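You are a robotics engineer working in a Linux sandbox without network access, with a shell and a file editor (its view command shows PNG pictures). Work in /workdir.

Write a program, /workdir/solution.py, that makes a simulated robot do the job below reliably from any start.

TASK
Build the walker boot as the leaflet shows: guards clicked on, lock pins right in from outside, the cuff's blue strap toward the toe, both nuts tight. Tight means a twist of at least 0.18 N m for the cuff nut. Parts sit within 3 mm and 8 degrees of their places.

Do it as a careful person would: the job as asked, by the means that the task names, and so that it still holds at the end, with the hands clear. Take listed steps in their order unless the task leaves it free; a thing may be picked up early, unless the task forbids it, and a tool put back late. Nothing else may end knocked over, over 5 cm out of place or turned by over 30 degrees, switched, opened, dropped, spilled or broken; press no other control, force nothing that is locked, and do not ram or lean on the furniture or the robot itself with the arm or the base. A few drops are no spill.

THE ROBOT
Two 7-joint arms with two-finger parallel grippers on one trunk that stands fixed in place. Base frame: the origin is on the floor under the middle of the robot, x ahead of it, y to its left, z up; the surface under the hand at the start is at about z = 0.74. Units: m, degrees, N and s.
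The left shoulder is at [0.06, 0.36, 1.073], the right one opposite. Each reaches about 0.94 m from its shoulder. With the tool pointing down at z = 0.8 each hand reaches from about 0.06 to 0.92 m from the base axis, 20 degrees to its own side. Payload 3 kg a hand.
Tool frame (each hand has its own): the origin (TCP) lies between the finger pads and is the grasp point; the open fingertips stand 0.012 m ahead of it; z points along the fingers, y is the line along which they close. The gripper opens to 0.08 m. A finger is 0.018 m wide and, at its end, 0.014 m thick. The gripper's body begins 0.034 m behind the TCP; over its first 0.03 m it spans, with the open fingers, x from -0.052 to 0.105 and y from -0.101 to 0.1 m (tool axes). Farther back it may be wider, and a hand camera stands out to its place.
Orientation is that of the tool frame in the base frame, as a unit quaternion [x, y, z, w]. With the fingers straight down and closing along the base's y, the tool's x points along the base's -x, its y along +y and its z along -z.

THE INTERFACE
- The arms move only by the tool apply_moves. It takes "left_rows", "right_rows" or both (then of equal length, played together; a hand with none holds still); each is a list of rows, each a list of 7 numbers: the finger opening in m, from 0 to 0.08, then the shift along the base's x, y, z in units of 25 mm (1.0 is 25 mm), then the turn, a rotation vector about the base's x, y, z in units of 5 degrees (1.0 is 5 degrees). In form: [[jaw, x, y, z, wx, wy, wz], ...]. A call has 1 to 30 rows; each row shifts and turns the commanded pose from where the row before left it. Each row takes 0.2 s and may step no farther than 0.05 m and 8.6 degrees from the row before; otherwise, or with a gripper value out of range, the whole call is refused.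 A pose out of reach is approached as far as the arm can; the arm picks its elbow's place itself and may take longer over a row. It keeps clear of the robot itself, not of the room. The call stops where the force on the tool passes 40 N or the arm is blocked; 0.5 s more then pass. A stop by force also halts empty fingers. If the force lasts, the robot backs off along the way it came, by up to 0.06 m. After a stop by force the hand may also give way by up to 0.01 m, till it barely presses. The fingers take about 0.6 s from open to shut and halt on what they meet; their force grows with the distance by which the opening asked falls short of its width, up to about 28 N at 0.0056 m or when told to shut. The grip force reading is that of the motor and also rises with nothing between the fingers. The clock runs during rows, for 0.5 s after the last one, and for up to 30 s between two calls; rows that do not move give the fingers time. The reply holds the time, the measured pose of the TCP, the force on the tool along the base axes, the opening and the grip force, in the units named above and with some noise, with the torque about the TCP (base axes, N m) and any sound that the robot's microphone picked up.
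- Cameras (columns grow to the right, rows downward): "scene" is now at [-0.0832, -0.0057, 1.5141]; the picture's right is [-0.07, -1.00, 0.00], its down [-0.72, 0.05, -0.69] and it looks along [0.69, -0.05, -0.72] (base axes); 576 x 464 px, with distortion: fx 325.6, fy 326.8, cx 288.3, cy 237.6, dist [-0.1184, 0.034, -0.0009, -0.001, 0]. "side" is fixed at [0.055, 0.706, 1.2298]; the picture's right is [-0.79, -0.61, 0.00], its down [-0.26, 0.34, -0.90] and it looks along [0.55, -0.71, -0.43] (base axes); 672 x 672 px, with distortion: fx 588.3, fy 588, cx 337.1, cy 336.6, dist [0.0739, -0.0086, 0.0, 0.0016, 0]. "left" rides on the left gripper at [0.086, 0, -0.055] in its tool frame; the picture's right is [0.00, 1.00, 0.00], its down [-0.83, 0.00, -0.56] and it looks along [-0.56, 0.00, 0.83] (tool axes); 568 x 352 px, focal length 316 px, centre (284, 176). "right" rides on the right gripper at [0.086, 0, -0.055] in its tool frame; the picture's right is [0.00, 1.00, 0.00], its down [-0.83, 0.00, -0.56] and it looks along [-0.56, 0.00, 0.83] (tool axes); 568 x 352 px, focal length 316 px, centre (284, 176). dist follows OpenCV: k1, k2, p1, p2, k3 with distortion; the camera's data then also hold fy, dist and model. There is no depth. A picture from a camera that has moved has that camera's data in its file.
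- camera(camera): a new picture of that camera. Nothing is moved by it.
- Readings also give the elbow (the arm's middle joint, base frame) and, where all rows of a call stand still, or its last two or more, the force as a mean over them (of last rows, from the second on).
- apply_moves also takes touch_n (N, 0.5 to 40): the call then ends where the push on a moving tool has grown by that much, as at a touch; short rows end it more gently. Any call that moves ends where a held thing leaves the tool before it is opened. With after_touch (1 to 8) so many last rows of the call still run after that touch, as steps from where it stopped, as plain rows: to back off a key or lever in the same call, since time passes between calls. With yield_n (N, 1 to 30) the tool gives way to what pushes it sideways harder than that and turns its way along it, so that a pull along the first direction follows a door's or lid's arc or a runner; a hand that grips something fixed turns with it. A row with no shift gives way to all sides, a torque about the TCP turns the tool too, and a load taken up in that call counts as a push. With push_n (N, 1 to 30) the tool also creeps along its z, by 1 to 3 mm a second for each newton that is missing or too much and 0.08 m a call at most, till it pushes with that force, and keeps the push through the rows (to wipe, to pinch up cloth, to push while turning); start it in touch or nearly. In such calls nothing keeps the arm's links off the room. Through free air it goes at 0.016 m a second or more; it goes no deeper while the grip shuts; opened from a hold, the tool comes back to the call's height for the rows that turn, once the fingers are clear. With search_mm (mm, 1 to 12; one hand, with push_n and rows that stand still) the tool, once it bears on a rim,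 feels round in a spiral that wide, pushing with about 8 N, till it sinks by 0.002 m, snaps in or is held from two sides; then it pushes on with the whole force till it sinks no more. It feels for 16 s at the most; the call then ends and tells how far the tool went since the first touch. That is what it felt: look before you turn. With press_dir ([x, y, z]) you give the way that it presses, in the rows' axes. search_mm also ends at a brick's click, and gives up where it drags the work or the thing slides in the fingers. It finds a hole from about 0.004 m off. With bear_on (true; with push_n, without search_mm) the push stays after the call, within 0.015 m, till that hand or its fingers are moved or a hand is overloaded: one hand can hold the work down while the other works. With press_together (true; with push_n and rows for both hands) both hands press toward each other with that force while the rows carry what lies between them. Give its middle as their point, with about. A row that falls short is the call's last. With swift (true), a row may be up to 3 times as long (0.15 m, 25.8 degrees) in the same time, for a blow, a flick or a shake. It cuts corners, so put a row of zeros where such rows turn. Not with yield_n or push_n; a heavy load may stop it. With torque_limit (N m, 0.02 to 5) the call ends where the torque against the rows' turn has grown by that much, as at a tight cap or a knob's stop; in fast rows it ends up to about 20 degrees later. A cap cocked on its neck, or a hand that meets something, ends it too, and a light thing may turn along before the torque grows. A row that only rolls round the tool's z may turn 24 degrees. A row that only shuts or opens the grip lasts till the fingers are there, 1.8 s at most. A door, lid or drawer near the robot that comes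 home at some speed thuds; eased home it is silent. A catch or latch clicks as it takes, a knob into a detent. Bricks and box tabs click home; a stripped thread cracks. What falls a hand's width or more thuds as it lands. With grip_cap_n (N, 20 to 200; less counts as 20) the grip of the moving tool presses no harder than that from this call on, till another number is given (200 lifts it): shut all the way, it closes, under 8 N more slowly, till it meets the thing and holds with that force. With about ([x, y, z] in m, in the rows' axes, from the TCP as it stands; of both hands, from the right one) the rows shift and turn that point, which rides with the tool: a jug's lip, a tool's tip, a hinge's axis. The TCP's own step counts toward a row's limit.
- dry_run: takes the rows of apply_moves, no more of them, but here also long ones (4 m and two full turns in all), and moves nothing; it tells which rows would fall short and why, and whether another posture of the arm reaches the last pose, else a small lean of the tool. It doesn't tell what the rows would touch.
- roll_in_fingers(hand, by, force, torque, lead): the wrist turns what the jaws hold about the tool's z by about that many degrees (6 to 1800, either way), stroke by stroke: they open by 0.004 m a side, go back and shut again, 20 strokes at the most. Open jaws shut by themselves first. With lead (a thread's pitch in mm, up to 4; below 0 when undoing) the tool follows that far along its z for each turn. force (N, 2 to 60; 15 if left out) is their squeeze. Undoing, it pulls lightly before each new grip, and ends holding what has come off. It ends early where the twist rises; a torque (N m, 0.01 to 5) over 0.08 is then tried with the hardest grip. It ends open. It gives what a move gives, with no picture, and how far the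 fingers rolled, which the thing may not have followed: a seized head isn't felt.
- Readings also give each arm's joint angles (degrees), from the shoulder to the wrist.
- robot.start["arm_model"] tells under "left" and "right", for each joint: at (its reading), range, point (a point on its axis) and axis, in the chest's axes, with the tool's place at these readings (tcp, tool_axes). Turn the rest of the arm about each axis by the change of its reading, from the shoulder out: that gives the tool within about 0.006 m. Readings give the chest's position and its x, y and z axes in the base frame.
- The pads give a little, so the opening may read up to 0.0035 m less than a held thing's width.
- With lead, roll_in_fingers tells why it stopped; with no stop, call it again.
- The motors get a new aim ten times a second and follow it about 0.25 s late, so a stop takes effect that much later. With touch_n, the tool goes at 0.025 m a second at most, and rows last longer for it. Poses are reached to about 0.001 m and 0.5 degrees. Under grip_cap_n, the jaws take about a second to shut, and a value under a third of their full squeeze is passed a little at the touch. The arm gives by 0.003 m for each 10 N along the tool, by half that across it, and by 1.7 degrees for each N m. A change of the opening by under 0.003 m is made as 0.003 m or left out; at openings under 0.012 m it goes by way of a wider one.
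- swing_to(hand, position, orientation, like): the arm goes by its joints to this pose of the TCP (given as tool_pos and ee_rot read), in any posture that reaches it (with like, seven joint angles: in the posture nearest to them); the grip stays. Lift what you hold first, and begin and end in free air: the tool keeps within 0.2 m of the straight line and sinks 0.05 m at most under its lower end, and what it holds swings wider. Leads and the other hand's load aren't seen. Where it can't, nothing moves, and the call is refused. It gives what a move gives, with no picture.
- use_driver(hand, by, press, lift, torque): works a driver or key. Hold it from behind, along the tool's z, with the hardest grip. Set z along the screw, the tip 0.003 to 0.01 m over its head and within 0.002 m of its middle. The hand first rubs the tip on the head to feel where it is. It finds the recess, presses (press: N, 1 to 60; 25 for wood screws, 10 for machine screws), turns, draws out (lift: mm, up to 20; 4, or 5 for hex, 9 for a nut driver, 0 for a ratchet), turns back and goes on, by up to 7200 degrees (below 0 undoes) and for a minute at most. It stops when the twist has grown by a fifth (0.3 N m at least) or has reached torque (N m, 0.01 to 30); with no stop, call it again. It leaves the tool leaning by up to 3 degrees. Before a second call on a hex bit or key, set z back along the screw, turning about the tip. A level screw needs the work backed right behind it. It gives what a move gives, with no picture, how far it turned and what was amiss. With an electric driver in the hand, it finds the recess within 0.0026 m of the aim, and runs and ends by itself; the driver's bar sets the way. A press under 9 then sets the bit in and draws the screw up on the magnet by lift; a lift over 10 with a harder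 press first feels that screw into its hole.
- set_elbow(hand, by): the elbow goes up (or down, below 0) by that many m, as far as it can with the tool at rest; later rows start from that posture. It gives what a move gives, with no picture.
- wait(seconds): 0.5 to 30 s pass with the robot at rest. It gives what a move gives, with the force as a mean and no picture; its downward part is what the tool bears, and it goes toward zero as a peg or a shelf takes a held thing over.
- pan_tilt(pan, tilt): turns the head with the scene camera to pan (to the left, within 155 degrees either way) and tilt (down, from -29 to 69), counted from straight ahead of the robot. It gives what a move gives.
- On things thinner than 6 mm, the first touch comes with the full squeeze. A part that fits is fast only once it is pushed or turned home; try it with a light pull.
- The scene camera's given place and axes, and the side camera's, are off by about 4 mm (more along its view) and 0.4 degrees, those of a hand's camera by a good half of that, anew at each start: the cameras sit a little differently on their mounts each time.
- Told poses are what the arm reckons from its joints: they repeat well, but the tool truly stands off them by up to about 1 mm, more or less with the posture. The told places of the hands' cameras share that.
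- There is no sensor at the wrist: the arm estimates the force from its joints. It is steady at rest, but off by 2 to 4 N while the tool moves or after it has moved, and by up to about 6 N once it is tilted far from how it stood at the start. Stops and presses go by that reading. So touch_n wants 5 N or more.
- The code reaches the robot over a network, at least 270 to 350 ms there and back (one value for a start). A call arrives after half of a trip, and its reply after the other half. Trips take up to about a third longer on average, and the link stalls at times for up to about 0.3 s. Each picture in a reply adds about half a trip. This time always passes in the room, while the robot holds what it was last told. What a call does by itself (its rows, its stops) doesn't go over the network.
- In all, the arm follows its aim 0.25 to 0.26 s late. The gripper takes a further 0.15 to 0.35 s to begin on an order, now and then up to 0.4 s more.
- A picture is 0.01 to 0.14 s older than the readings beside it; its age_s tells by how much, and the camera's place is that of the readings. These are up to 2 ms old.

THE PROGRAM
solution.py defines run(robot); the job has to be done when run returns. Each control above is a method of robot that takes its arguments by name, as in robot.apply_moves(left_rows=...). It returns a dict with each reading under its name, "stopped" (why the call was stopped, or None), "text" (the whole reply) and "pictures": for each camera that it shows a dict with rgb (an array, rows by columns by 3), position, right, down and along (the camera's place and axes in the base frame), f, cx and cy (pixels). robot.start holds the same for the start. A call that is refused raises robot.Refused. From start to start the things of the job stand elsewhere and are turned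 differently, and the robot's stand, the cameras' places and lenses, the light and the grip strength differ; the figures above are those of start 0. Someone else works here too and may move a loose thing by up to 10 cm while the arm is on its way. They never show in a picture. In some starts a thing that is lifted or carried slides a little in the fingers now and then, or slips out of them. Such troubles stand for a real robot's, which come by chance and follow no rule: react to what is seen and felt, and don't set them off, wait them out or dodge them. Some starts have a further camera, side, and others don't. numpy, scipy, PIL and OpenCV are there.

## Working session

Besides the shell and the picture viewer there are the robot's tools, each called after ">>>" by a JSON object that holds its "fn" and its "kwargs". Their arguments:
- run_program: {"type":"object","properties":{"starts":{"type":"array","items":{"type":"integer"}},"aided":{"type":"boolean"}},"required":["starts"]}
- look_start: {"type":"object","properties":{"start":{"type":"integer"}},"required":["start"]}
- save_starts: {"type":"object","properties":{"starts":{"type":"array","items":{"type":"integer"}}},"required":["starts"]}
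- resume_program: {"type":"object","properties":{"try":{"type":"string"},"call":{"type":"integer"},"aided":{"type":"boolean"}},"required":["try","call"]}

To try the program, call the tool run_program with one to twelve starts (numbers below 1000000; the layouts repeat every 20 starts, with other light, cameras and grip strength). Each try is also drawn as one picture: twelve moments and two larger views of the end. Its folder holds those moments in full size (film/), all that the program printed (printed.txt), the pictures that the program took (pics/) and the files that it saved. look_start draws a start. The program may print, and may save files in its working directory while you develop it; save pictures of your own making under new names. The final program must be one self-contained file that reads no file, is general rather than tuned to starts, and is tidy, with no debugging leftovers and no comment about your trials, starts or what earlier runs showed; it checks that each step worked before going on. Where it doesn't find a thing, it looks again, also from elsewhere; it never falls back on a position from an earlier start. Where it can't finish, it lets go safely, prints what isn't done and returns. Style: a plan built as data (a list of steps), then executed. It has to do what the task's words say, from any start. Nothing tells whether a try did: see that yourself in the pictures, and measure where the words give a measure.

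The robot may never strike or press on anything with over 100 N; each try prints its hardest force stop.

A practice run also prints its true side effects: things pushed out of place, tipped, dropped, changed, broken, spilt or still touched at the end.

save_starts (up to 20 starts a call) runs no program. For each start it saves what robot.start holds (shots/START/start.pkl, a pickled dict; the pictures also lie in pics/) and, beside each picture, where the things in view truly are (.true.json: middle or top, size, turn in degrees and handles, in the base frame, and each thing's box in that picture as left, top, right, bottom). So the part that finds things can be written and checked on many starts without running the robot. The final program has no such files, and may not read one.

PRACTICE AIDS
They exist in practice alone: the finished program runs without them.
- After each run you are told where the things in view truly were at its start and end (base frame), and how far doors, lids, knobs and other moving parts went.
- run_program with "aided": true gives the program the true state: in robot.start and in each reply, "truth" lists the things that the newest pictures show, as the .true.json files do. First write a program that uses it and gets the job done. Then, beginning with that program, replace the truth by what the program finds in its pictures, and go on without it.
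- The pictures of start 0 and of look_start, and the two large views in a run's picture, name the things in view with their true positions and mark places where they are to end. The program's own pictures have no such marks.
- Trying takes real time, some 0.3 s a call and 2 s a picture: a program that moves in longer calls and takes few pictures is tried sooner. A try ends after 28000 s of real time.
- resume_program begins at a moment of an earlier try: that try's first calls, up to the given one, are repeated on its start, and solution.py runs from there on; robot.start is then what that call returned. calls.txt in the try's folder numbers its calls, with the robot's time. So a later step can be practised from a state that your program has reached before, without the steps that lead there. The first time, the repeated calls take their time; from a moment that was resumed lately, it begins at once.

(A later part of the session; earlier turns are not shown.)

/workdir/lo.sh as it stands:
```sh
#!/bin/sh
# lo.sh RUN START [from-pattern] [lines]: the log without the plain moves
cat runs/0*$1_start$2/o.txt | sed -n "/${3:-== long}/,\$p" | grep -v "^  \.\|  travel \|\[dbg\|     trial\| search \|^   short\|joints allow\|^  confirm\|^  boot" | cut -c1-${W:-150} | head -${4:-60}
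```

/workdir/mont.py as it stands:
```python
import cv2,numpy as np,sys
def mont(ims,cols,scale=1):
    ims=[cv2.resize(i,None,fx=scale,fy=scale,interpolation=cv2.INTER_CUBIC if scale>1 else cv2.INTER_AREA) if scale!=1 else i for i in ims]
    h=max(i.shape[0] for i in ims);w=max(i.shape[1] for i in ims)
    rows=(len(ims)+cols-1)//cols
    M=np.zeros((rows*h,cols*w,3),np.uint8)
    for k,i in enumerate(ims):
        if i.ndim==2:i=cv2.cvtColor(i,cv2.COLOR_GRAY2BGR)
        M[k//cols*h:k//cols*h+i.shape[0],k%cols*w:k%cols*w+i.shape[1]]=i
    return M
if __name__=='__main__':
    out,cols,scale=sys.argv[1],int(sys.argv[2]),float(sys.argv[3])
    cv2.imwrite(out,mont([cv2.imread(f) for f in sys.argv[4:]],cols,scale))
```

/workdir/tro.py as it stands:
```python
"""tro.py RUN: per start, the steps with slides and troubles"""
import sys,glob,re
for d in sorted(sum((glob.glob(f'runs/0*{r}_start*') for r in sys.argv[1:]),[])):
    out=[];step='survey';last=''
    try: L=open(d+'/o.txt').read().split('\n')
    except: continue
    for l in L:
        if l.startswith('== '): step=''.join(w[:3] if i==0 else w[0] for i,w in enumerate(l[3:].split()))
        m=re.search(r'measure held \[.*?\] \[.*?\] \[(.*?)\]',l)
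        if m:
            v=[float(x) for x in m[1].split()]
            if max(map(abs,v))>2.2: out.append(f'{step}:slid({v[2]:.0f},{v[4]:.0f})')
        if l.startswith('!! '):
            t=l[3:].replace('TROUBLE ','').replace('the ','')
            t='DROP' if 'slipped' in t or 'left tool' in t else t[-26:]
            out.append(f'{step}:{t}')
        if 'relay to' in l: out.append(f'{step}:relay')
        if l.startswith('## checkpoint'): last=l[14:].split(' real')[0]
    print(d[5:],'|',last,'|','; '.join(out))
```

>>> {"fn": "run_program", "kwargs": {"starts": [55,56,57,58,59,60,61,62,63,64,74]}}

```text
start 55: the program ran to its end; ended at 1861 s after 716 calls; force stops 0; side effects: none; picture: runs/039_start55/film.png
truly, at the start (base frame, m): boot sole middle [0.66, -0.009, 0.773], turned -72.0 degrees; long heel wedge middle [0.59, -0.312, 0.755], turned -83.0 degrees; middle heel wedge middle [0.608, -0.401, 0.755], turned -83.0 degrees; short heel wedge middle [0.589, -0.222, 0.753], turned -83.0 degrees; forefoot cushion middle [0.72, -0.205, 0.753], turned -83.0 degrees; calf cuff middle [0.773, 0.372, 0.77], turned -23.0 degrees; boot upright middle [0.537, 0.358, 0.764], turned -43.0 degrees; lock pin middle [0.52, 0.219, 0.757], turned -97.0 degrees; boot upright middle [0.604, 0.35, 0.764], turned -43.0 degrees; lock pin middle [0.588, 0.211, 0.757], turned -97.0 degrees; toe guard middle [0.774, -0.339, 0.761], turned -83.0 degrees; heel guard middle [0.684, -0.332, 0.768], turned 106.0 degrees; cuff nut middle [0.671, 0.23, 0.757], turned 173.0 degrees; cuff nut middle [0.726, 0.223, 0.757], turned 173.0 degrees; boot left board middle [0.636, 0.31, 0.75], turned -97.0 degrees; boot right board middle [0.666, -0.303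, 0.744], turned -83.0 degrees
truly, at the end (base frame, m): boot sole middle [0.662, -0.012, 0.773], turned -73.0 degrees; long heel wedge middle [0.736, 0.012, 0.775], turned -73.0 degrees; middle heel wedge middle [0.744, 0.015, 0.786], turned -73.0 degrees; short heel wedge middle [0.746, 0.015, 0.795], turned -73.0 degrees; forefoot cushion middle [0.614, -0.027, 0.773], turned -73.0 degrees; calf cuff middle [0.735, 0.012, 0.91], turned -72.0 degrees; boot upright middle [0.752, -0.042, 0.857], turned -73.0 degrees; lock pin middle [0.754, -0.05, 0.79], turned 107.0 degrees; boot upright middle [0.718, 0.065, 0.857], turned -74.0 degrees; lock pin middle [0.716, 0.072, 0.79], turned -73.0 degrees; toe guard middle [0.549, -0.047, 0.781], turned -73.0 degrees; heel guard middle [0.78, 0.025, 0.788], turned -73.0 degrees; cuff nut middle [0.752, -0.042, 0.942], turned 64.0 degrees; cuff nut middle [0.718, 0.065, 0.942], turned 129.0 degrees
cuff: the cuff does not enter its seat
cuff: the cuff does not enter its seat
The boot is built.

start 56: the program ran to its end; ended at 1742 s after 654 calls; force stops 0; side effects: none; picture: runs/039_start56/film.png
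truly, at the start (base frame, m): boot sole middle [0.594, 0.037, 0.773], turned -87.0 degrees; long heel wedge middle [0.551, -0.298, 0.755], turned -86.0 degrees; middle heel wedge middle [0.546, -0.387, 0.755], turned 11.0 degrees; short heel wedge middle [0.554, -0.208, 0.753], turned -86.0 degrees; forefoot cushion middle [0.685, -0.196, 0.753], turned -86.0 degrees; calf cuff middle [0.719, 0.443, 0.77], turned 81.0 degrees; boot upright middle [0.494, 0.355, 0.764], turned -28.0 degrees; lock pin middle [0.517, 0.217, 0.757], turned -81.0 degrees; boot upright middle [0.561, 0.366, 0.764], turned -28.0 degrees; lock pin middle [0.584, 0.228, 0.757], turned -81.0 degrees; toe guard middle [0.733, -0.303, 0.761], turned 104.0 degrees; heel guard middle [0.657, -0.338, 0.768], turned -86.0 degrees; cuff nut middle [0.659, 0.27, 0.757], turned -171.0 degrees; cuff nut middle [0.713, 0.279, 0.757], turned -171.0 degrees; boot right board middle [0.628, -0.292, 0.744], turned -86.0 degrees; boot left board middle [0.602, 0.336, 0.75], turned -81.0 degrees
truly, at the end (base frame, m): boot sole middle [0.598, 0.036, 0.773], turned -87.0 degrees; long heel wedge middle [0.675, 0.04, 0.775], turned -86.0 degrees; middle heel wedge middle [0.683, 0.04, 0.786], turned -86.0 degrees; short heel wedge middle [0.685, 0.04, 0.795], turned -86.0 degrees; forefoot cushion middle [0.548, 0.033, 0.773], turned -87.0 degrees; calf cuff middle [0.674, 0.04, 0.91], turned -86.0 degrees; boot upright middle [0.678, -0.015, 0.857], turned -87.0 degrees; lock pin middle [0.679, -0.023, 0.79], turned 93.0 degrees; boot upright middle [0.671, 0.096, 0.857], turned -88.0 degrees; lock pin middle [0.671, 0.104, 0.79], turned -87.0 degrees; toe guard middle [0.48, 0.029, 0.781], turned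 -87.0 degrees; heel guard middle [0.722, 0.043, 0.788], turned -87.0 degrees; cuff nut middle [0.671, 0.096, 0.942], turned -31.0 degrees; cuff nut middle [0.678, -0.015, 0.942], turned 136.0 degrees
short wedge: the short wedge is not where it was
right nut: the nut slipped out of the fingers
left nut: no hand can take the nut as it lies
The boot is built.

start 57: the program ran to its end; ended at 1559 s after 603 calls; force stops 1, the hardest at 42 N; side effects: none; picture: runs/039_start57/film.png
truly, at the start (base frame, m): boot sole middle [0.581, -0.149, 0.773], turned -84.0 degrees; long heel wedge middle [0.548, -0.436, 0.755], turned -80.0 degrees; middle heel wedge middle [0.48, -0.579, 0.747], turned -141.0 degrees; short heel wedge middle [0.542, -0.346, 0.753], turned -80.0 degrees; forefoot cushion middle [0.729, -0.35, 0.753], turned -79.0 degrees; calf cuff middle [0.74, 0.203, 0.769], turned -12.0 degrees; boot upright middle [0.489, 0.195, 0.764], turned -31.0 degrees; lock pin middle [0.483, 0.055, 0.757], turned -92.0 degrees; boot upright middle [0.557, 0.192, 0.764], turned -31.0 degrees; lock pin middle [0.551, 0.053, 0.757], turned -92.0 degrees; toe guard middle [0.734, -0.452, 0.761], turned -80.0 degrees; heel guard middle [0.658, -0.466, 0.768], turned -80.0 degrees; cuff nut middle [0.633, 0.078, 0.757], turned 178.0 degrees; cuff nut middle [0.688, 0.076, 0.757], turned 178.0 degrees; boot left board middle [0.591, 0.155, 0.75], turned -92.0 degrees; boot right board middle [0.624, -0.423, 0.744], turned -80.0 degrees
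truly, at the end (base frame, m): boot sole middle [0.582, -0.15, 0.773], turned -84.0 degrees; long heel wedge middle [0.659, -0.142, 0.775], turned -84.0 degrees; middle heel wedge middle [0.666, -0.141, 0.786], turned -85.0 degrees; short heel wedge middle [0.668, -0.141, 0.795], turned -84.0 degrees; forefoot cushion middle [0.532, -0.155, 0.773], turned -85.0 degrees; calf cuff middle [0.658, -0.143, 0.91], turned -83.0 degrees; boot upright middle [0.664, -0.198, 0.857], turned -85.0 degrees; lock pin middle [0.652, -0.079, 0.79], turned -85.0 degrees; boot upright middle [0.652, -0.087, 0.857], turned -86.0 degrees; lock pin middle [0.664, -0.206, 0.79], turned 96.0 degrees; toe guard middle [0.464, -0.161, 0.781], turned -84.0 degrees; heel guard middle [0.705, -0.138, 0.788], turned -84.0 degrees; cuff nut middle [0.664, -0.198, 0.942], turned 122.0 degrees; cuff nut middle [0.652, -0.087, 0.942], turned 138.0 degrees; boot right board middle [0.628, -0.421, 0.744], turned -80.0 degrees
long wedge: the long wedge is not where it was
middle wedge: the middle wedge was not gripped
The boot is built.

start 58: the program ran to its end; ended at 1466 s after 558 calls; force stops 0; side effects: none; picture: runs/039_start58/film.png
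truly, at the start (base frame, m): boot sole middle [0.493, -0.061, 0.773], turned -75.0 degrees; long heel wedge middle [0.42, -0.377, 0.755], turned 81.0 degrees; middle heel wedge middle [0.443, -0.49, 0.755], turned -58.0 degrees; short heel wedge middle [0.439, -0.262, 0.753], turned -89.0 degrees; forefoot cushion middle [0.571, -0.257, 0.753], turned -89.0 degrees; calf cuff middle [0.604, 0.35, 0.77], turned -14.0 degrees; boot upright middle [0.404, 0.303, 0.764], turned -36.0 degrees; lock pin middle [0.4, 0.163, 0.757], turned -92.0 degrees; boot upright middle [0.472, 0.301, 0.764], turned -36.0 degrees; lock pin middle [0.468, 0.161, 0.757], turned -92.0 degrees; toe guard middle [0.612, -0.396, 0.761], turned -89.0 degrees; heel guard middle [0.535, -0.398, 0.768], turned -89.0 degrees; cuff nut middle [0.55, 0.188, 0.757], turned 178.0 degrees; cuff nut middle [0.605, 0.186, 0.757], turned 178.0 degrees; boot right board middle [0.508, -0.35, 0.744], turned -89.0 degrees; boot left board middle [0.507, 0.264, 0.75], turned -92.0 degrees
truly, at the end (base frame, m): boot sole middle [0.494, -0.062, 0.773], turned -75.0 degrees; long heel wedge middle [0.569, -0.042, 0.775], turned -75.0 degrees; middle heel wedge middle [0.576, -0.04, 0.786], turned -76.0 degrees; short heel wedge middle [0.578, -0.039, 0.795], turned -76.0 degrees; forefoot cushion middle [0.446, -0.075, 0.773], turned -76.0 degrees; calf cuff middle [0.568, -0.042, 0.91], turned -75.0 degrees; boot upright middle [0.583, -0.096, 0.857], turned -76.0 degrees; lock pin middle [0.585, -0.105, 0.79], turned 104.0 degrees; boot upright middle [0.554, 0.012, 0.857], turned -77.0 degrees; lock pin middle [0.552, 0.019, 0.79], turned -75.0 degrees; toe guard middle [0.38, -0.091, 0.781],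 turned -75.0 degrees; heel guard middle [0.614, -0.03, 0.788], turned -75.0 degrees; cuff nut middle [0.583, -0.096, 0.942], turned 130.0 degrees; cuff nut middle [0.554, 0.012, 0.942], turned 139.0 degrees; boot right board middle [0.508, -0.35, 0.744], turned -89.0 degrees
The boot is built.

start 59: the program ran to its end; ended at 1576 s after 592 calls; force stops 0; side effects: none; picture: runs/039_start59/film.png
truly, at the start (base frame, m): boot sole middle [0.576, -0.045, 0.773], turned -114.0 degrees; long heel wedge middle [0.44, -0.341, 0.755], turned 68.0 degrees; middle heel wedge middle [0.432, -0.445, 0.755], turned -82.0 degrees; short heel wedge middle [0.498, -0.255, 0.753], turned -90.0 degrees; forefoot cushion middle [0.63, -0.253, 0.753], turned -90.0 degrees; calf cuff middle [0.618, 0.413, 0.77], turned 139.0 degrees; boot upright middle [0.427, 0.361, 0.764], turned -37.0 degrees; lock pin middle [0.42, 0.221, 0.757], turned -93.0 degrees; boot upright middle [0.494, 0.358, 0.764], turned -37.0 degrees; lock pin middle [0.488, 0.218, 0.757], turned -93.0 degrees; toe guard middle [0.668, -0.393, 0.761], turned -90.0 degrees; heel guard middle [0.581, -0.399, 0.768], turned -66.0 degrees; cuff nut middle [0.57, 0.243, 0.757], turned 177.0 degrees; cuff nut middle [0.625, 0.241, 0.757], turned 177.0 degrees; boot left board middle [0.529, 0.32, 0.75], turned -93.0 degrees; boot leaflet middle [0.898, -0.156, 0.873], turned -99.0 degrees
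truly, at the end (base frame, m): boot sole middle [0.579, -0.045, 0.773], turned -113.0 degrees; long heel wedge middle [0.65, -0.075, 0.775], turned -113.0 degrees; middle heel wedge middle [0.657, -0.078, 0.786], turned -113.0 degrees; short heel wedge middle [0.659, -0.079, 0.795], turned -113.0 degrees; forefoot cushion middle [0.532, -0.025, 0.773], turned 66.0 degrees; calf cuff middle [0.649, -0.075, 0.91], turned -113.0 degrees; boot upright middle [0.671, -0.024, 0.857], turned -114.0 degrees; lock pin middle [0.625, -0.134, 0.79], turned 67.0 degrees; boot upright middle [0.628, -0.126, 0.857], turned -113.0 degrees; lock pin middle [0.675, -0.016, 0.79], turned -113.0 degrees; toe guard middle [0.47, 0.001, 0.781], turned -113.0 degrees; heel guard middle [0.693, -0.093, 0.788], turned -113.0 degrees; cuff nut middle [0.628, -0.126, 0.942], turned 114.0 degrees; cuff nut middle [0.671, -0.024, 0.942], turned 127.0 degrees; boot left board middle [0.529, 0.32, 0.75], turned -92.0 degrees; boot right board middle [0.565, -0.345, 0.744], turned -90.0 degrees
cushion: the cushion is not where it was
The boot is built.

start 60: the program ran to its end; ended at 1341 s after 736 calls; force stops 0; side effects: none; picture: runs/039_start60/film.png
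truly, at the start (base frame, m): boot sole middle [0.627, -0.054, 0.773], turned -75.0 degrees; long heel wedge middle [0.518, -0.408, 0.755], turned -106.0 degrees; middle heel wedge middle [0.529, -0.51, 0.755], turned 53.0 degrees; short heel wedge middle [0.549, -0.313, 0.753], turned -88.0 degrees; forefoot cushion middle [0.68, -0.307, 0.753], turned -88.0 degrees; calf cuff middle [0.675, 0.315, 0.77], turned -96.0 degrees; boot upright middle [0.498, 0.316, 0.764], turned -33.0 degrees; lock pin middle [0.484, 0.177, 0.757], turned -96.0 degrees; boot upright middle [0.566, 0.309, 0.764], turned -33.0 degrees; lock pin middle [0.552, 0.17, 0.757], turned -96.0 degrees; toe guard middle [0.723, -0.445, 0.761], turned -88.0 degrees; heel guard middle [0.646, -0.448, 0.768], turned -88.0 degrees; cuff nut middle [0.636, 0.191, 0.757], turned 174.0 degrees; cuff nut middle [0.69, 0.185, 0.757], turned 174.0 degrees; boot left board middle [0.598, 0.27, 0.75], turned -96.0 degrees; boot right board middle [0.618, -0.401, 0.744], turned -88.0 degrees
truly, at the end (base frame, m): boot sole middle [0.627, -0.054, 0.773], turned -75.0 degrees; long heel wedge middle [0.518, -0.408, 0.755], turned -106.0 degrees; middle heel wedge middle [0.529, -0.51, 0.755], turned 53.0 degrees; short heel wedge middle [0.549, -0.313, 0.753], turned -88.0 degrees; forefoot cushion middle [0.68, -0.307, 0.753], turned -88.0 degrees; calf cuff middle [0.675, 0.315, 0.77], turned -96.0 degrees; boot upright middle [0.498, 0.316, 0.764], turned -33.0 degrees; lock pin middle [0.484, 0.177, 0.757], turned -96.0 degrees; boot upright middle [0.566, 0.309, 0.764], turned -33.0 degrees; lock pin middle [0.552, 0.17, 0.757], turned -96.0 degrees; toe guard middle [0.723, -0.445, 0.761],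 turned -88.0 degrees; heel guard middle [0.646, -0.448, 0.768], turned -88.0 degrees; cuff nut middle [0.636, 0.191, 0.757], turned 174.0 degrees; cuff nut middle [0.69, 0.185, 0.757], turned 174.0 degrees; boot right board middle [0.618, -0.401, 0.744], turned -88.0 degrees
survey: the sole is not where it was
survey: the sole is not where it was
survey: the sole is not where it was
survey: the sole is not where it was
survey: the sole is not where it was
survey: the sole is not where it was
survey: the sole is not where it was
survey: the sole is not where it was
survey: the sole is not where it was
survey: the sole is not where it was
survey: the sole is not where it was
survey: the sole is not where it was
Giving up: the survey kept failing. Not done: long wedge, cushion, middle wedge, short wedge, heel guard, toe guard, right upright, left upright, left lock pin, right lock pin, cuff, right nut, left nut.

start 61: the program ran to its end; ended at 1501 s after 554 calls; force stops 0; side effects: none; picture: runs/039_start61/film.png
truly, at the start (base frame, m): boot sole middle [0.588, -0.089, 0.773], turned -98.0 degrees; long heel wedge middle [0.476, -0.386, 0.755], turned -89.0 degrees; middle heel wedge middle [0.449, -0.499, 0.755], turned -169.0 degrees; short heel wedge middle [0.485, -0.296, 0.753], turned -89.0 degrees; forefoot cushion middle [0.617, -0.292, 0.753], turned -89.0 degrees; calf cuff middle [0.735, 0.303, 0.768], turned -173.0 degrees; boot upright middle [0.466, 0.283, 0.764], turned -29.0 degrees; lock pin middle [0.459, 0.143, 0.757], turned -93.0 degrees; boot upright middle [0.534, 0.28, 0.764], turned -29.0 degrees; lock pin middle [0.526, 0.14, 0.757], turned -93.0 degrees; toe guard middle [0.672, -0.406, 0.761],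 turned 149.0 degrees; heel guard middle [0.58, -0.433, 0.768], turned -89.0 degrees; cuff nut middle [0.609, 0.164, 0.757], turned 177.0 degrees; cuff nut middle [0.664, 0.162, 0.757], turned 177.0 degrees; boot left board middle [0.568, 0.242, 0.75], turned -93.0 degrees; boot right board middle [0.553, -0.385, 0.744], turned -89.0 degrees
truly, at the end (base frame, m): boot sole middle [0.59, -0.088, 0.773], turned -97.0 degrees; long heel wedge middle [0.667, -0.098, 0.775], turned -98.0 degrees; middle heel wedge middle [0.674, -0.099, 0.786], turned -98.0 degrees; short heel wedge middle [0.677, -0.1, 0.795], turned -97.0 degrees; forefoot cushion middle [0.54, -0.082, 0.773], turned -98.0 degrees; calf cuff middle [0.666, -0.098, 0.91], turned -97.0 degrees; boot upright middle [0.66, -0.154, 0.857], turned -98.0 degrees; lock pin middle [0.658, -0.162, 0.79], turned 82.0 degrees; boot upright middle [0.673, -0.043, 0.857], turned -98.0 degrees; lock pin middle [0.674, -0.035, 0.79], turned -97.0 degrees; toe guard middle [0.473, -0.073, 0.781], turned -97.0 degrees; heel guard middle [0.713, -0.104, 0.788], turned -97.0 degrees; cuff nut middle [0.66, -0.153, 0.942], turned 114.0 degrees; cuff nut middle [0.674, -0.043, 0.942], turned 139.0 degrees; boot right board middle [0.552, -0.386, 0.744], turned -89.0 degrees
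The boot is built.

start 62: the program ran to its end; ended at 1142 s after 536 calls; force stops 0; side effects: none; picture: runs/039_start62/film.png
truly, at the start (base frame, m): boot sole middle [0.475, 0.054, 0.773], turned -110.0 degrees; long heel wedge middle [0.401, -0.283, 0.755], turned -95.0 degrees; middle heel wedge middle [0.358, -0.396, 0.755], turned 118.0 degrees; short heel wedge middle [0.418, -0.195, 0.753], turned -95.0 degrees; forefoot cushion middle [0.55, -0.204, 0.753], turned -95.0 degrees; calf cuff middle [0.532, 0.449, 0.77], turned -11.0 degrees; boot upright middle [0.337, 0.41, 0.764], turned -34.0 degrees; lock pin middle [0.335, 0.27, 0.757], turned -91.0 degrees; boot upright middle [0.405, 0.409, 0.764], turned -34.0 degrees; lock pin middle [0.403, 0.269, 0.757], turned -91.0 degrees; toe guard middle [0.576, -0.346, 0.761], turned -95.0 degrees; heel guard middle [0.499, -0.34, 0.768], turned -95.0 degrees; cuff nut middle [0.484, 0.296, 0.757], turned 179.0 degrees; cuff nut middle [0.539, 0.295, 0.757], turned 179.0 degrees; boot left board middle [0.44, 0.372, 0.75], turned -91.0 degrees; boot right board middle [0.478, -0.29, 0.744], turned -95.0 degrees
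truly, at the end (base frame, m): boot sole middle [0.462, 0.067, 0.773], turned -113.0 degrees; long heel wedge middle [0.534, 0.037, 0.775], turned -112.0 degrees; middle heel wedge middle [0.541, 0.035, 0.786], turned -111.0 degrees; short heel wedge middle [0.543, 0.034, 0.795], turned -111.0 degrees; forefoot cushion middle [0.417, 0.086, 0.773], turned 67.0 degrees; calf cuff middle [0.532, 0.449, 0.77], turned -11.0 degrees; boot upright middle [0.555, 0.089, 0.857], turned -113.0 degrees; lock pin middle [0.497, -0.059, 0.749], turned 82.0 degrees; boot upright middle [0.512, -0.014, 0.857], turned -112.0 degrees; lock pin middle [0.589, 0.217, 0.749], turned 63.0 degrees; toe guard middle [0.354, 0.113, 0.781], turned -113.0 degrees; heel guard middle [0.577, 0.019, 0.788], turned -113.0 degrees; cuff nut middle [0.484, 0.296, 0.757], turned 179.0 degrees; cuff nut middle [0.539, 0.295, 0.757], turned 179.0 degrees; boot left board middle [0.44, 0.372, 0.75], turned -91.0 degrees; boot right board middle [0.478, -0.29, 0.744], turned -95.0 degrees
right lock pin: the lock pin is not where it was
right lock pin: the boot is not where it was
Giving up: the sole is nowhere to be seen. Not done: right lock pin, cuff, right nut, left nut.

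start 63: the program ran to its end; ended at 1574 s after 599 calls; force stops 0; side effects: none; picture: runs/039_start63/film.png
truly, at the start (base frame, m): boot sole middle [0.594, -0.077, 0.773], turned -88.0 degrees; long heel wedge middle [0.554, -0.353, 0.755], turned -86.0 degrees; middle heel wedge middle [0.549, -0.48, 0.755], turned -6.0 degrees; short heel wedge middle [0.558, -0.262, 0.753], turned -86.0 degrees; forefoot cushion middle [0.689, -0.251, 0.753], turned -86.0 degrees; calf cuff middle [0.746, 0.312, 0.77], turned 72.0 degrees; boot upright middle [0.535, 0.326, 0.764], turned -50.0 degrees; lock pin middle [0.495, 0.192, 0.757], turned -107.0 degrees; boot upright middle [0.601, 0.307, 0.764], turned -50.0 degrees; lock pin middle [0.561, 0.173, 0.757], turned -107.0 degrees; toe guard middle [0.737, -0.388, 0.761], turned -86.0 degrees; heel guard middle [0.66, -0.393, 0.768], turned -86.0 degrees; cuff nut middle [0.646, 0.177, 0.757], turned 163.0 degrees; cuff nut middle [0.699, 0.161, 0.757], turned 163.0 degrees; boot left board middle [0.625, 0.262, 0.75], turned -107.0 degrees; boot right board middle [0.631, -0.347, 0.744], turned -86.0 degrees
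truly, at the end (base frame, m): boot sole middle [0.581, -0.012, 0.773], turned -87.0 degrees; long heel wedge middle [0.658, -0.008, 0.775], turned -87.0 degrees; middle heel wedge middle [0.665, -0.007, 0.786], turned -87.0 degrees; short heel wedge middle [0.667, -0.007, 0.795], turned -87.0 degrees; forefoot cushion middle [0.531, -0.014, 0.773], turned -88.0 degrees; calf cuff middle [0.657, -0.008, 0.91], turned -86.0 degrees; boot upright middle [0.661, -0.063, 0.857], turned -88.0 degrees; lock pin middle [0.661, -0.071, 0.79], turned 93.0 degrees; boot upright middle [0.654, 0.048, 0.857], turned -88.0 degrees; lock pin middle [0.654, 0.056, 0.79], turned -87.0 degrees; toe guard middle [0.463, -0.017, 0.781], turned -87.0 degrees; heel guard middle [0.704, -0.005, 0.788], turned -87.0 degrees; cuff nut middle [0.661, -0.063, 0.942], turned 119.0 degrees; cuff nut middle [0.654, 0.048, 0.942], turned 138.0 degrees
survey: the sole is not where it was
The boot is built.

start 64: the program ran to its end; ended at 1477 s after 549 calls; force stops 0; side effects: none; picture: runs/039_start64/film.png
truly, at the start (base frame, m): boot sole middle [0.573, -0.126, 0.773], turned -70.0 degrees; long heel wedge middle [0.423, -0.513, 0.755], turned -47.0 degrees; middle heel wedge middle [0.505, -0.618, 0.755], turned 112.0 degrees; short heel wedge middle [0.493, -0.397, 0.753], turned -88.0 degrees; forefoot cushion middle [0.625, -0.391, 0.753], turned -88.0 degrees; calf cuff middle [0.714, 0.231, 0.769], turned -164.0 degrees; boot upright middle [0.468, 0.194, 0.764], turned -37.0 degrees; lock pin middle [0.455, 0.055, 0.757], turned -95.0 degrees; boot upright middle [0.536, 0.188, 0.764], turned -37.0 degrees; lock pin middle [0.523, 0.049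, 0.757], turned -95.0 degrees; toe guard middle [0.654, -0.533, 0.761], turned 86.0 degrees; heel guard middle [0.591, -0.532, 0.768], turned -88.0 degrees; cuff nut middle [0.606, 0.07, 0.757], turned 175.0 degrees; cuff nut middle [0.661, 0.064, 0.757], turned 175.0 degrees; boot left board middle [0.568, 0.149, 0.75], turned -95.0 degrees; boot right board middle [0.563, -0.485, 0.744], turned -88.0 degrees
truly, at the end (base frame, m): boot sole middle [0.575, -0.129, 0.773], turned -72.0 degrees; long heel wedge middle [0.649, -0.106, 0.775], turned -72.0 degrees; middle heel wedge middle [0.656, -0.103, 0.786], turned -72.0 degrees; short heel wedge middle [0.658, -0.103, 0.795], turned -72.0 degrees; forefoot cushion middle [0.528, -0.145, 0.773], turned -72.0 degrees; calf cuff middle [0.648, -0.106, 0.91], turned -71.0 degrees; boot upright middle [0.666, -0.159, 0.857], turned -73.0 degrees; lock pin middle [0.629, -0.045, 0.79], turned -72.0 degrees; boot upright middle [0.631, -0.053, 0.857], turned -73.0 degrees; lock pin middle [0.668, -0.167, 0.79], turned 108.0 degrees; toe guard middle [0.463, -0.166, 0.781], turned -72.0 degrees; heel guard middle [0.693, -0.091, 0.788], turned -72.0 degrees; cuff nut middle [0.666, -0.159, 0.942], turned 168.0 degrees; cuff nut middle [0.631, -0.053, 0.942], turned 162.0 degrees; boot right board middle [0.563, -0.485, 0.744], turned -88.0 degrees
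The boot is built.

start 74: the program ran to its end; ended at 1781 s after 669 calls; force stops 1, the hardest at 40 N; side effects: none; picture: runs/039_start74/film.png
truly, at the start (base frame, m): boot sole middle [0.467, -0.083, 0.773], turned -89.0 degrees; long heel wedge middle [0.36, -0.349, 0.755], turned 98.0 degrees; middle heel wedge middle [0.419, -0.472, 0.755], turned 95.0 degrees; short heel wedge middle [0.398, -0.255, 0.753], turned -90.0 degrees; forefoot cushion middle [0.53, -0.253, 0.753], turned -90.0 degrees; calf cuff middle [0.535, 0.367, 0.77], turned 18.0 degrees; boot upright middle [0.343, 0.326, 0.764], turned -28.0 degrees; lock pin middle [0.35, 0.186, 0.757], turned -87.0 degrees; boot upright middle [0.411, 0.329, 0.764], turned -28.0 degrees; lock pin middle [0.418, 0.189, 0.757], turned -87.0 degrees; toe guard middle [0.581, -0.369, 0.761], turned 128.0 degrees; heel guard middle [0.491, -0.393, 0.768], turned -90.0 degrees; cuff nut middle [0.497, 0.222, 0.757], turned -177.0 degrees; cuff nut middle [0.552, 0.225, 0.757], turned -177.0 degrees; boot leaflet middle [0.764, -0.07, 0.873], turned -83.0 degrees; boot left board middle [0.448, 0.295, 0.75], turned -87.0 degrees
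truly, at the end (base frame, m): boot sole middle [0.468, -0.083, 0.773], turned -89.0 degrees; long heel wedge middle [0.546, -0.082, 0.775], turned -90.0 degrees; middle heel wedge middle [0.553, -0.082, 0.786], turned -89.0 degrees; short heel wedge middle [0.555, -0.081, 0.795], turned -89.0 degrees; forefoot cushion middle [0.418, -0.085, 0.773], turned -88.0 degrees; calf cuff middle [0.544, -0.082, 0.91], turned -88.0 degrees; boot upright middle [0.543, -0.026, 0.857], turned -90.0 degrees; lock pin middle [0.546, -0.146, 0.79], turned 91.0 degrees; boot upright middle [0.546, -0.137, 0.857], turned -89.0 degrees; lock pin middle [0.543, -0.018, 0.79], turned -89.0 degrees; toe guard middle [0.35, -0.086, 0.781], turned -89.0 degrees; heel guard middle [0.592, -0.081, 0.788], turned -89.0 degrees; cuff nut middle [0.546, -0.137, 0.942], turned 122.0 degrees; cuff nut middle [0.543, -0.026, 0.942], turned 129.0 degrees; boot right board middle [0.465, -0.345, 0.744], turned -90.0 degrees; boot left board middle [0.448, 0.295, 0.75], turned -87.0 degrees
middle wedge: the middle wedge slipped out of the fingers
toe guard: the toe guard slipped out of the fingers
The boot is built.
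```

```bash
cd /workdir && python3 tro.py 39 | cut -c1-230; grep -v "^  \.\|travel" runs/039_start60/o.txt | head -30 | cut -c1-170
```

```text
039_start55 | end call 714 sim 1851 | heeg:relay; heeg:slid(-0,0); riglp:relay; cuf:ff does not enter its seat; cuf:ff does not enter its seat; rign:relay
039_start56 | end call 652 sim 1733 | show: wedge is not where it was; riglp:slid(3,-4); rign:DROP; lefn:nd can take nut as it lies
039_start57 | end call 600 sim 1548 | lonw: wedge is not where it was; midw:relay; midw:ddle wedge was not gripped
039_start58 | end call 556 sim 1457 | 
039_start59 | end call 589 sim 1564 | lonw:slid(-1,-3); cus:ushion is not where it was; riglp:slid(3,-5)
039_start60 | end call 736 sim 1341 | survey:sole is not where it was; survey:sole is not where it was; survey:sole is not where it was; survey:sole is not where it was; survey:sole is not where it was; survey:sole is not where it
039_start61 | end call 551 sim 1489 | 
039_start62 | end call 532 sim 1130 | lonw:relay; riglp:relay; riglp:ck pin is not where it was; riglp:boot is not where it was; riglp:sole is nowhere to be seen
039_start63 | end call 597 sim 1565 | survey:sole is not where it was
039_start64 | end call 546 sim 1466 | 
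039_start74 | end call 667 sim 1771 | midw:DROP; midw:slid(3,-1); toeg:DROP; leflp:slid(0,-3); riglp:relay
     sole search share 0.70 mark 0.55 weight 14.3 (630.1,-64.8,740.0) yaw -75.3 tilt 0.0 mid [631. -65. 777.] overlap 0.00
     sole search share 0.25 mark 0.25 weight 3.9 (318.5,-214.4,740.0) yaw 173.9 tilt 0.0 mid [ 318. -215.  777.] overlap 0.00
     sole search share 0.30 mark 0.29 weight 4.9 (337.9,80.5,740.0) yaw -2.8 tilt 0.0 mid [338.  81. 777.] overlap 0.00
     board search share 0.77 mark 0.56 weight 7.4 (595.6,257.5,740.0) yaw 84.0 tilt 0.0 mid [596. 258. 745.] overlap 0.00
     board search share 0.74 mark 0.54 weight 7.0 (594.6,257.9,740.0) yaw -6.0 tilt 0.0 mid [595. 258. 745.] overlap 0.00
     board search share 0.50 mark 0.32 weight 3.5 (537.7,263.6,740.0) yaw 83.9 tilt 0.0 mid [538. 264. 745.] overlap 0.00
     board search share 0.65 mark 0.43 weight 5.2 (620.1,-410.1,740.0) yaw 0.1 tilt 0.0 mid [ 620. -410.  745.] overlap 0.00
     board search share 0.62 mark 0.41 weight 4.8 (620.2,-409.5,740.0) yaw 89.9 tilt 0.0 mid [ 620. -409.  745.] overlap 0.00
     board search share 0.46 mark 0.27 weight 2.7 (525.4,-411.6,740.0) yaw 1.1 tilt 0.0 mid [ 525. -412.  745.] overlap 0.00
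     leaflet search share 0.49 mark 0.41 weight 8.9 (875.2,-39.1,740.0) yaw -96.7 tilt 0.0 mid [945. -47. 873.] overlap 0.00
     leaflet search share 0.30 mark 0.23 weight 3.9 (869.1,-94.0,740.0) yaw -95.2 tilt 0.0 mid [ 939. -100.  873.] overlap 0.00
     leaflet search share 0.39 mark 0.34 weight 6.6 (856.8,-53.5,740.0) yaw -88.3 tilt 0.0 mid [927. -51. 873.] overlap 0.00
!! TROUBLE the sole is not where it was
     sole search share 0.70 mark 0.55 weight 14.2 (629.9,-64.8,740.0) yaw -75.3 tilt 0.0 mid [631. -65. 777.] overlap 0.00
     sole search share 0.21 mark 0.21 weight 3.1 (319.1,-217.4,740.0) yaw 174.8 tilt 0.0 mid [ 319. -218.  777.] overlap 0.00
     sole search share 0.26 mark 0.25 weight 4.0 (325.8,141.9,740.0) yaw 1.6 tilt 0.0 mid [326. 143. 777.] overlap 0.00
     board search share 0.76 mark 0.55 weight 7.2 (595.6,257.4,740.0) yaw 84.0 tilt 0.0 mid [596. 257. 745.] overlap 0.00
     board search share 0.75 mark 0.54 weight 7.1 (594.6,257.8,740.0) yaw -6.0 tilt 0.0 mid [595. 258. 745.] overlap 0.00
     board search share 0.46 mark 0.30 weight 3.1 (538.8,263.4,740.0) yaw 84.3 tilt 0.0 mid [539. 263. 745.] overlap 0.00
     board search share 0.66 mark 0.44 weight 5.3 (620.3,-410.1,740.0) yaw 0.2 tilt 0.0 mid [ 620. -410.  745.] overlap 0.00
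     board search share 0.61 mark 0.41 weight 4.8 (620.2,-409.4,740.0) yaw 89.9 tilt 0.0 mid [ 620. -409.  745.] overlap 0.00
     board search share 0.54 mark 0.32 weight 3.5 (541.1,-410.8,740.0) yaw 0.3 tilt 0.0 mid [ 541. -411.  745.] overlap 0.00
     leaflet search share 0.49 mark 0.40 weight 8.8 (875.4,-39.2,740.0) yaw -96.7 tilt 0.0 mid [945. -47. 873.] overlap 0.00
     leaflet search share 0.29 mark 0.23 weight 3.8 (869.5,-92.9,740.0) yaw -95.9 tilt 0.0 mid [ 940. -100.  873.] overlap 0.00
     leaflet search share 0.40 mark 0.35 weight 6.8 (856.9,-53.7,740.0) yaw -88.2 tilt 0.0 mid [927. -52. 873.] overlap 0.00
!! TROUBLE the sole is not where it was
     sole search share 0.70 mark 0.55 weight 14.2 (629.9,-64.8,740.0) yaw -75.3 tilt 0.0 mid [631. -65. 777.] overlap 0.00
     sole search share 0.25 mark 0.25 weight 3.9 (325.9,141.8,740.0) yaw 1.7 tilt 0.0 mid [326. 143. 777.] overlap 0.00
     sole search share 0.24 mark 0.24 weight 3.6 (323.7,-212.9,740.0) yaw 171.0 tilt 0.0 mid [ 324. -214.  777.] overlap 0.00
     board search share 0.76 mark 0.55 weight 7.2 (595.6,257.5,740.0) yaw 84.0 tilt 0.0 mid [596. 258. 745.] overlap 0.00
```

```bash
cd /workdir && W=190 sh lo.sh 39 62 "== left lock" 50
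```

```text
== left lock pin
  choose lock pin: left grip 4 twin [-30.   0.   0.] cost 2.39 q [  2.  -3.  -2. 160.  49.  35.  43.] [13. 41.  3. 95. 22. 76. 82.]
  measure held [0.89, 0.61] [138, 90] [ 1.1  -0.19 -1.16  0.03 -0.85 -0.07]
  measure held [0.83, 0.29] [49, 12] [ 0.06 -0.01  0.    0.01  0.34 -0.01]
  inspect lock pin off [8.77 0.64 2.52] share [0.33, 0.74, 0.74, 0.74] [(112, 86), (57, 43)] colour 0.87
  poise left 15 0.45 24
  poise right 33 1.17 14
   823 left apply [25, 25] {'touch_n': 32} [581.8 119.4 793.9] off [0. 0. 0.] F [-0.1, 2.8, -2.6] w 0.0 TOUCH 12 
   823 right apply [25, 25] {'touch_n': 32} [523.3 -49.1 794.8] off [0. 0. 0.] F [-1.3, -3.8, -1.0] w 0.0 TOUCH 12 
  span [array([-97.19,  79.61,  54.19]), array([81.17, 81.71, 55.23])]
  inspect lock pin off [6.19 0.83 1.81] share [0.36, 0.62, 0.45, 0.61] [(109, 70), (0, 0)] colour 1.00
  inspect lock pin off [0.68 0.32 1.52] share [0.7, 0.7, 0.43, 0.44] [(154, 106), (131, 97)] colour 0.96
## checkpoint 9 call 402 sim 858 real 1129 in calls 1075
== right lock pin
  choose lock pin: left grip 6 twin [-30.   0.   0.] cost 2.65 q [ 58.  52.   1.  73. -28.  80. -40.] [ 53.  37.   1. 107. -60.  55.  -1.]
  choose lock pin: left grip 6 twin [0. 0. 0.] cost 4.38 q [ -8.  -7.  -3. 169.  57.  43.  26.] [ 54.  48.   1.  85. -30.  72. -39.]
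  relay to (506.3,-94.1,748.6) yaw 70.5 tilt 0.0
!! TROUBLE the lock pin is not where it was
  examine lock pin 0.68 (422.8,271.1,757.0) yaw -90.5 tilt 0.2
  choose lock pin: left grip 4 twin [30.  0.  0.] cost 2.45 q [  2.  -1.  -2. 158.  50.  33.  45.] [ 46.  58.   2.  63. -11.  96. -66.]
  measure held [0.88, 0.0] [133, 0] [ 0.27 -0.2  -0.07 -0.    0.07 -0.09]
  measure held [0.86, 0.0] [64, 0] [ 0.2  -0.04 -0.1  -0.    0.02 -0.  ]
  inspect lock pin off [8.25 0.44 1.54] share [0.47, 0.71, 0.7, 0.71] [(112, 82), (0, 0)] colour 0.92
   974 left apply [28]  [545.1 -99.7 861.8] off [0. 0. 0.] F [0.4, -1.2, -2.3] w 80.0 row 1 (row 1: the arm is stretched; short by 0.026 m and 0.0 degrees) {'left hand out of reach, approach
  poise right 32 1.26 22
  poise left 15 0.41 24
  span [array([-84.98,  82.11,  55.28]), array([78.18, 84.01, 52.96])]
!! TROUBLE the boot is not where it was
!! HOPELESS the sole is nowhere to be seen
## checkpoint end call 532 sim 1130 real 1438 in calls 1369
```

```bash
cd /workdir && sed -n '/== right lock/,$p' runs/039_start62/o.txt | sed -n '/inspect lock pin/,/TROUBLE the boot/p' | grep -v "swing" | cut -c1-140 | tail -32
```

```text
   [dbg 75 inspect]
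  travel left h 250 to [ 400.  520. 1110.]
   974 left apply [28]  [545.1 -99.7 861.8] off [0. 0. 0.] F [0.4, -1.2, -2.3] w 80.0 row 1 (row 1: the arm is stretched; short by 0.026 m a
  .980 left apply [25]  [ 399.4  520.7 1110.2] off [-0.6  0.7  0.2] F [0.1, 0.2, -3.1] w 80.0  
  poise right 32 1.26 22
  travel right h 70 to [508. -91. 795.]
  .989 right apply [23]  [507.2 -90.7 810.8] off [-0.3  0.6  0.8] F [-1.9, -0.3, -3.4] w 0.0  
  .992 right apply [1]  [507.5 -90.8 794.6] off [-0.   0.5 -0.1] F [-0.1, 0.3, -1.7] w 0.0  
  .994 right apply [6]  [513.9 -72.2 794.7] off [-0.3  0.2 -0. ] F [-1.0, -0.5, -0.7] w 0.0  
  poise left 15 0.41 24
  travel left h 70 to [587. 139. 794.]
  .1000 left apply [23]  [586.9 138.5 810.1] off [-0.5 -0.6  0.1] F [-2.6, 1.4, -2.0] w 0.0  
  .1003 left apply [1]  [587.4 139.1 793.5] off [-0.   0.  -0.2] F [-1.1, 0.6, -1.7] w 0.0  
  .1005 left apply [5]  [581.5 122.  793.9] off [0.7 1.8 0.2] F [0.3, 5.4, -2.6] w 0.0  
   [dbg 76 poise]
   [dbg 77 poise]
  .1009 right apply [10] {'touch_n': 12} [518.3 -61.3 794.9] off [0.3 0.5 0.2] F [-1.2, 0.6, -2.3] w 0.0  
  .1015 left apply [25, 25] {'touch_n': 32} [579.7 107.8 795.4] off [ 9.  15.8  1.7] F [11.8, 29.3, -3.0] w 0.0  
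  .1015 right apply [25, 25] {'touch_n': 32} [526.9 -46.6 793. ] off [ -1.1 -13.1  -1.7] F [-11.9, -28.1, -2.3] w 0.0  
  span [array([-84.98,  82.11,  55.28]), array([78.18, 84.01, 52.96])]
   [dbg 78 pressed]
   [dbg 79 pressed]
  .1018 left apply [6, 6]  [577.6 111.6 793.6] off [ 0.2  0.8 -0.1] F [-1.1, 0.8, -3.3] w 0.0  
  .1018 right apply [6, 6]  [521.8 -52.9 794.5] off [ 0.5 -0.5 -0.2] F [-0.5, 2.2, -3.2] w 0.0  
  .1020 left apply [3]  [601.4 142.7 838.9] off [-0.   0.4  0.2] F [-1.3, 0.3, -2.4] w 0.0  
  .1022 left apply [4]  [601.4 142.7 838.8] off [-0.   0.4  0.1] F [-1.3, 0.2, -2.0] w 80.0  
  .1024 right apply [4]  [534.9 -91.  838.9] off [ 0.2 -0.1  0.1] F [0.8, 2.1, -3.0] w 0.0  
  .1026 right apply [4]  [534.8 -90.9 838.8] off [ 0.1 -0.   0. ] F [0.6, 2.0, -3.0] w 79.8  
  boot [0.33, 0.35] [308, 338] [-3.38  6.21 -0.08]
   [dbg 80 noboot]
   [dbg 81 noboot]
!! TROUBLE the boot is not where it was
```

```bash
cd /workdir && D=runs/039_start62/dbg; python3 mont.py v/a.png 3 0.55 $D/076.jpg $D/078.jpg $D/080.jpg $D/077.jpg $D/079.jpg $D/081.jpg
```

```text
(no output)
```

View /workdir/v/a.png

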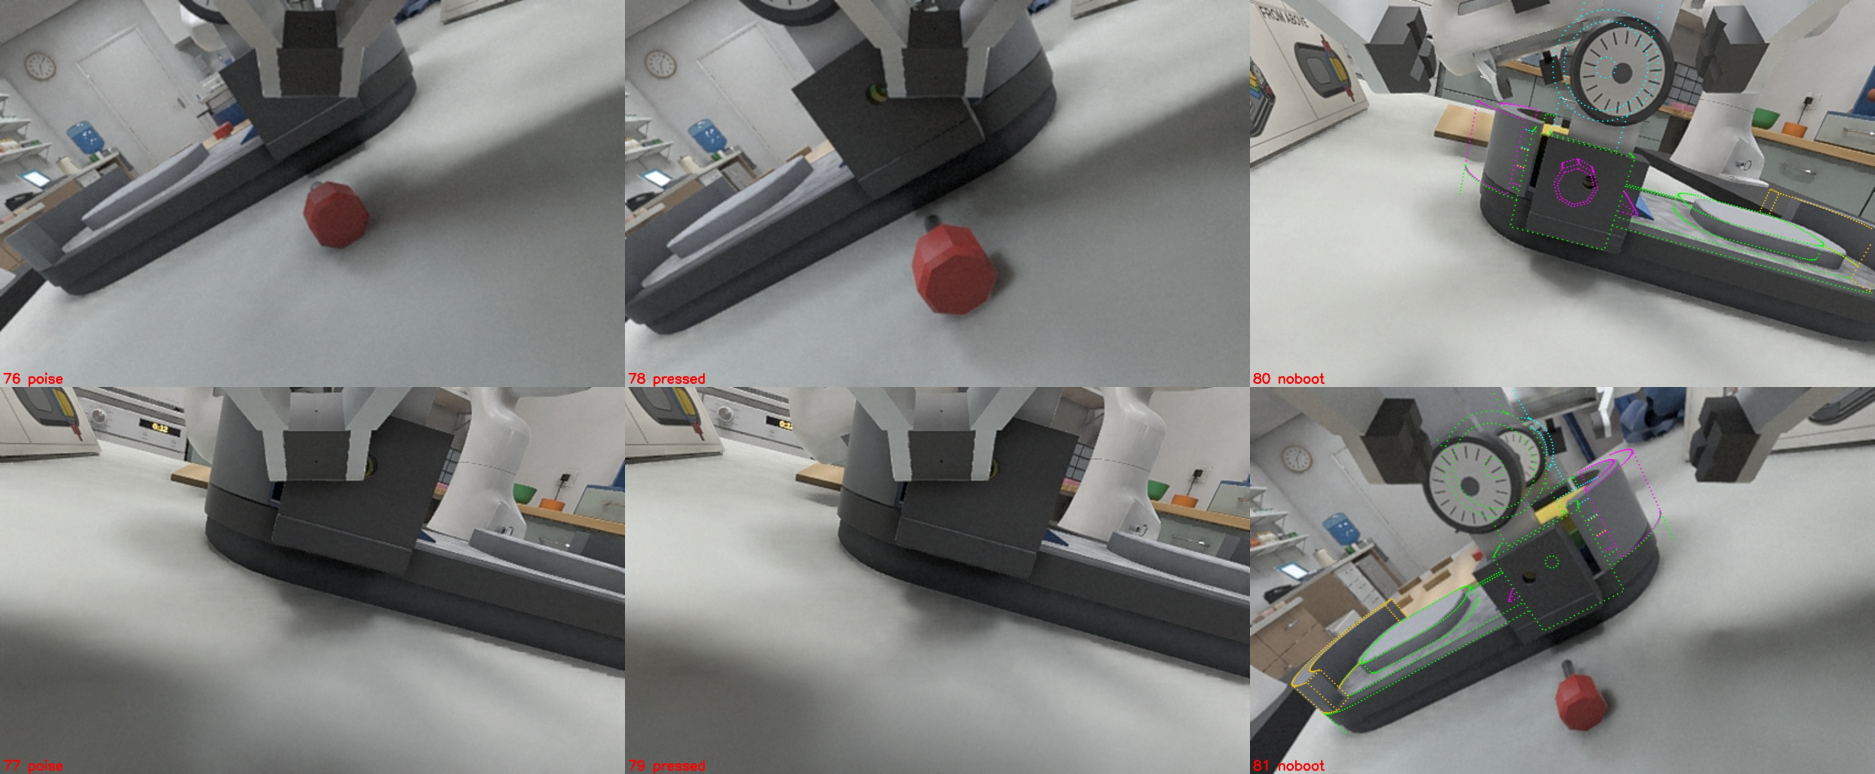

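```bash
cd /workdir && sed -n '/== right lock/,$p' runs/039_start62/o.txt | sed -n '/measure held/,/poise right/p' | grep -v "trial" | cut -c1-330 | head -32; ls runs/039_start62/film; D=runs/039_start62/dbg; python3 mont.py v/a.png 3 0.55 $D/070.jpg $D/072.jpg $D/074.jpg $D/071.jpg $D/073.jpg $D/075.jpg
```

```text
  measure held [0.88, 0.0] [133, 0] [ 0.27 -0.2  -0.07 -0.    0.07 -0.09]
   [dbg 70 measure]
   [dbg 71 measure]
  .958 left apply [3]  [515.8 -70.8 795.9] off [-0.1  0.4  0.2] F [0.4, -1.7, -2.1] w 16.6  
  .962 left apply [15] {'touch_n': 12} [521.4 -55.3 796.1] off [-0.6 -1.1  0.4] F [1.1, -1.5, -2.0] w 16.6  
  boot [0.96, 0.0] [268, 0] [-0.25  0.13  0.23]
  measure held [0.86, 0.0] [64, 0] [ 0.2  -0.04 -0.1  -0.    0.02 -0.  ]
   [dbg 72 measure]
   [dbg 73 measure]
   short [ 8.8  -0.05  0.28]
  .966 left apply [4]  [521.6 -54.4 796. ] off [-0.4 -0.2  0.3] F [0.7, -1.0, -1.9] w 23.7  
  .968 left apply [4]  [525.9 -62.7 807. ] off [-0.3 -0.2 -0.5] F [0.6, -1.1, -1.8] w 23.7  
  .969 left apply [2]  [534.3 -79.4 831.2] off [-0.5 -0.4  0.2] F [-0.2, -1.1, -2.2] w 23.7  
  .971 left apply [2]  [545.2 -99.7 861.9] off [-1.   1.2 -0.5] F [0.4, -1.2, -2.3] w 80.0  
  boot [0.89, 0.0] [146, 0] [-0.18 -0.18 -0.14]
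  inspect lock pin off [8.25 0.44 1.54] share [0.47, 0.71, 0.7, 0.71] [(112, 82), (0, 0)] colour 0.92
   [dbg 74 inspect]
   [dbg 75 inspect]
  travel left h 250 to [ 400.  520. 1110.]
   974 left apply [28]  [545.1 -99.7 861.8] off [0. 0. 0.] F [0.4, -1.2, -2.3] w 80.0 row 1 (row 1: the arm is stretched; short by 0.026 m and 0.0 degrees) {'left hand out of reach, approached as far as the arm can': 'row 1 (row 1: the arm is stretched; short by 0.026 m and 0.0 degrees)'}
  .980 left apply [25]  [ 399.4  520.7 1110.2] off [-0.6  0.7  0.2] F [0.1, 0.2, -3.1] w 80.0  
  .982 left swing []  [ 400.3  519.8 1110. ] off [ 0.3 -0.2  0. ] F [0.3, -0.9, -2.3] w 80.0  
  poise right 32 1.26 22
00_0s.png
01_19s.png
02_66s.png
03_106s.png
04_163s.png
05_264s.png
06_366s.png
07_579s.png
08_681s.png
09_799s.png
10_989s.png
11_1142s.png
```

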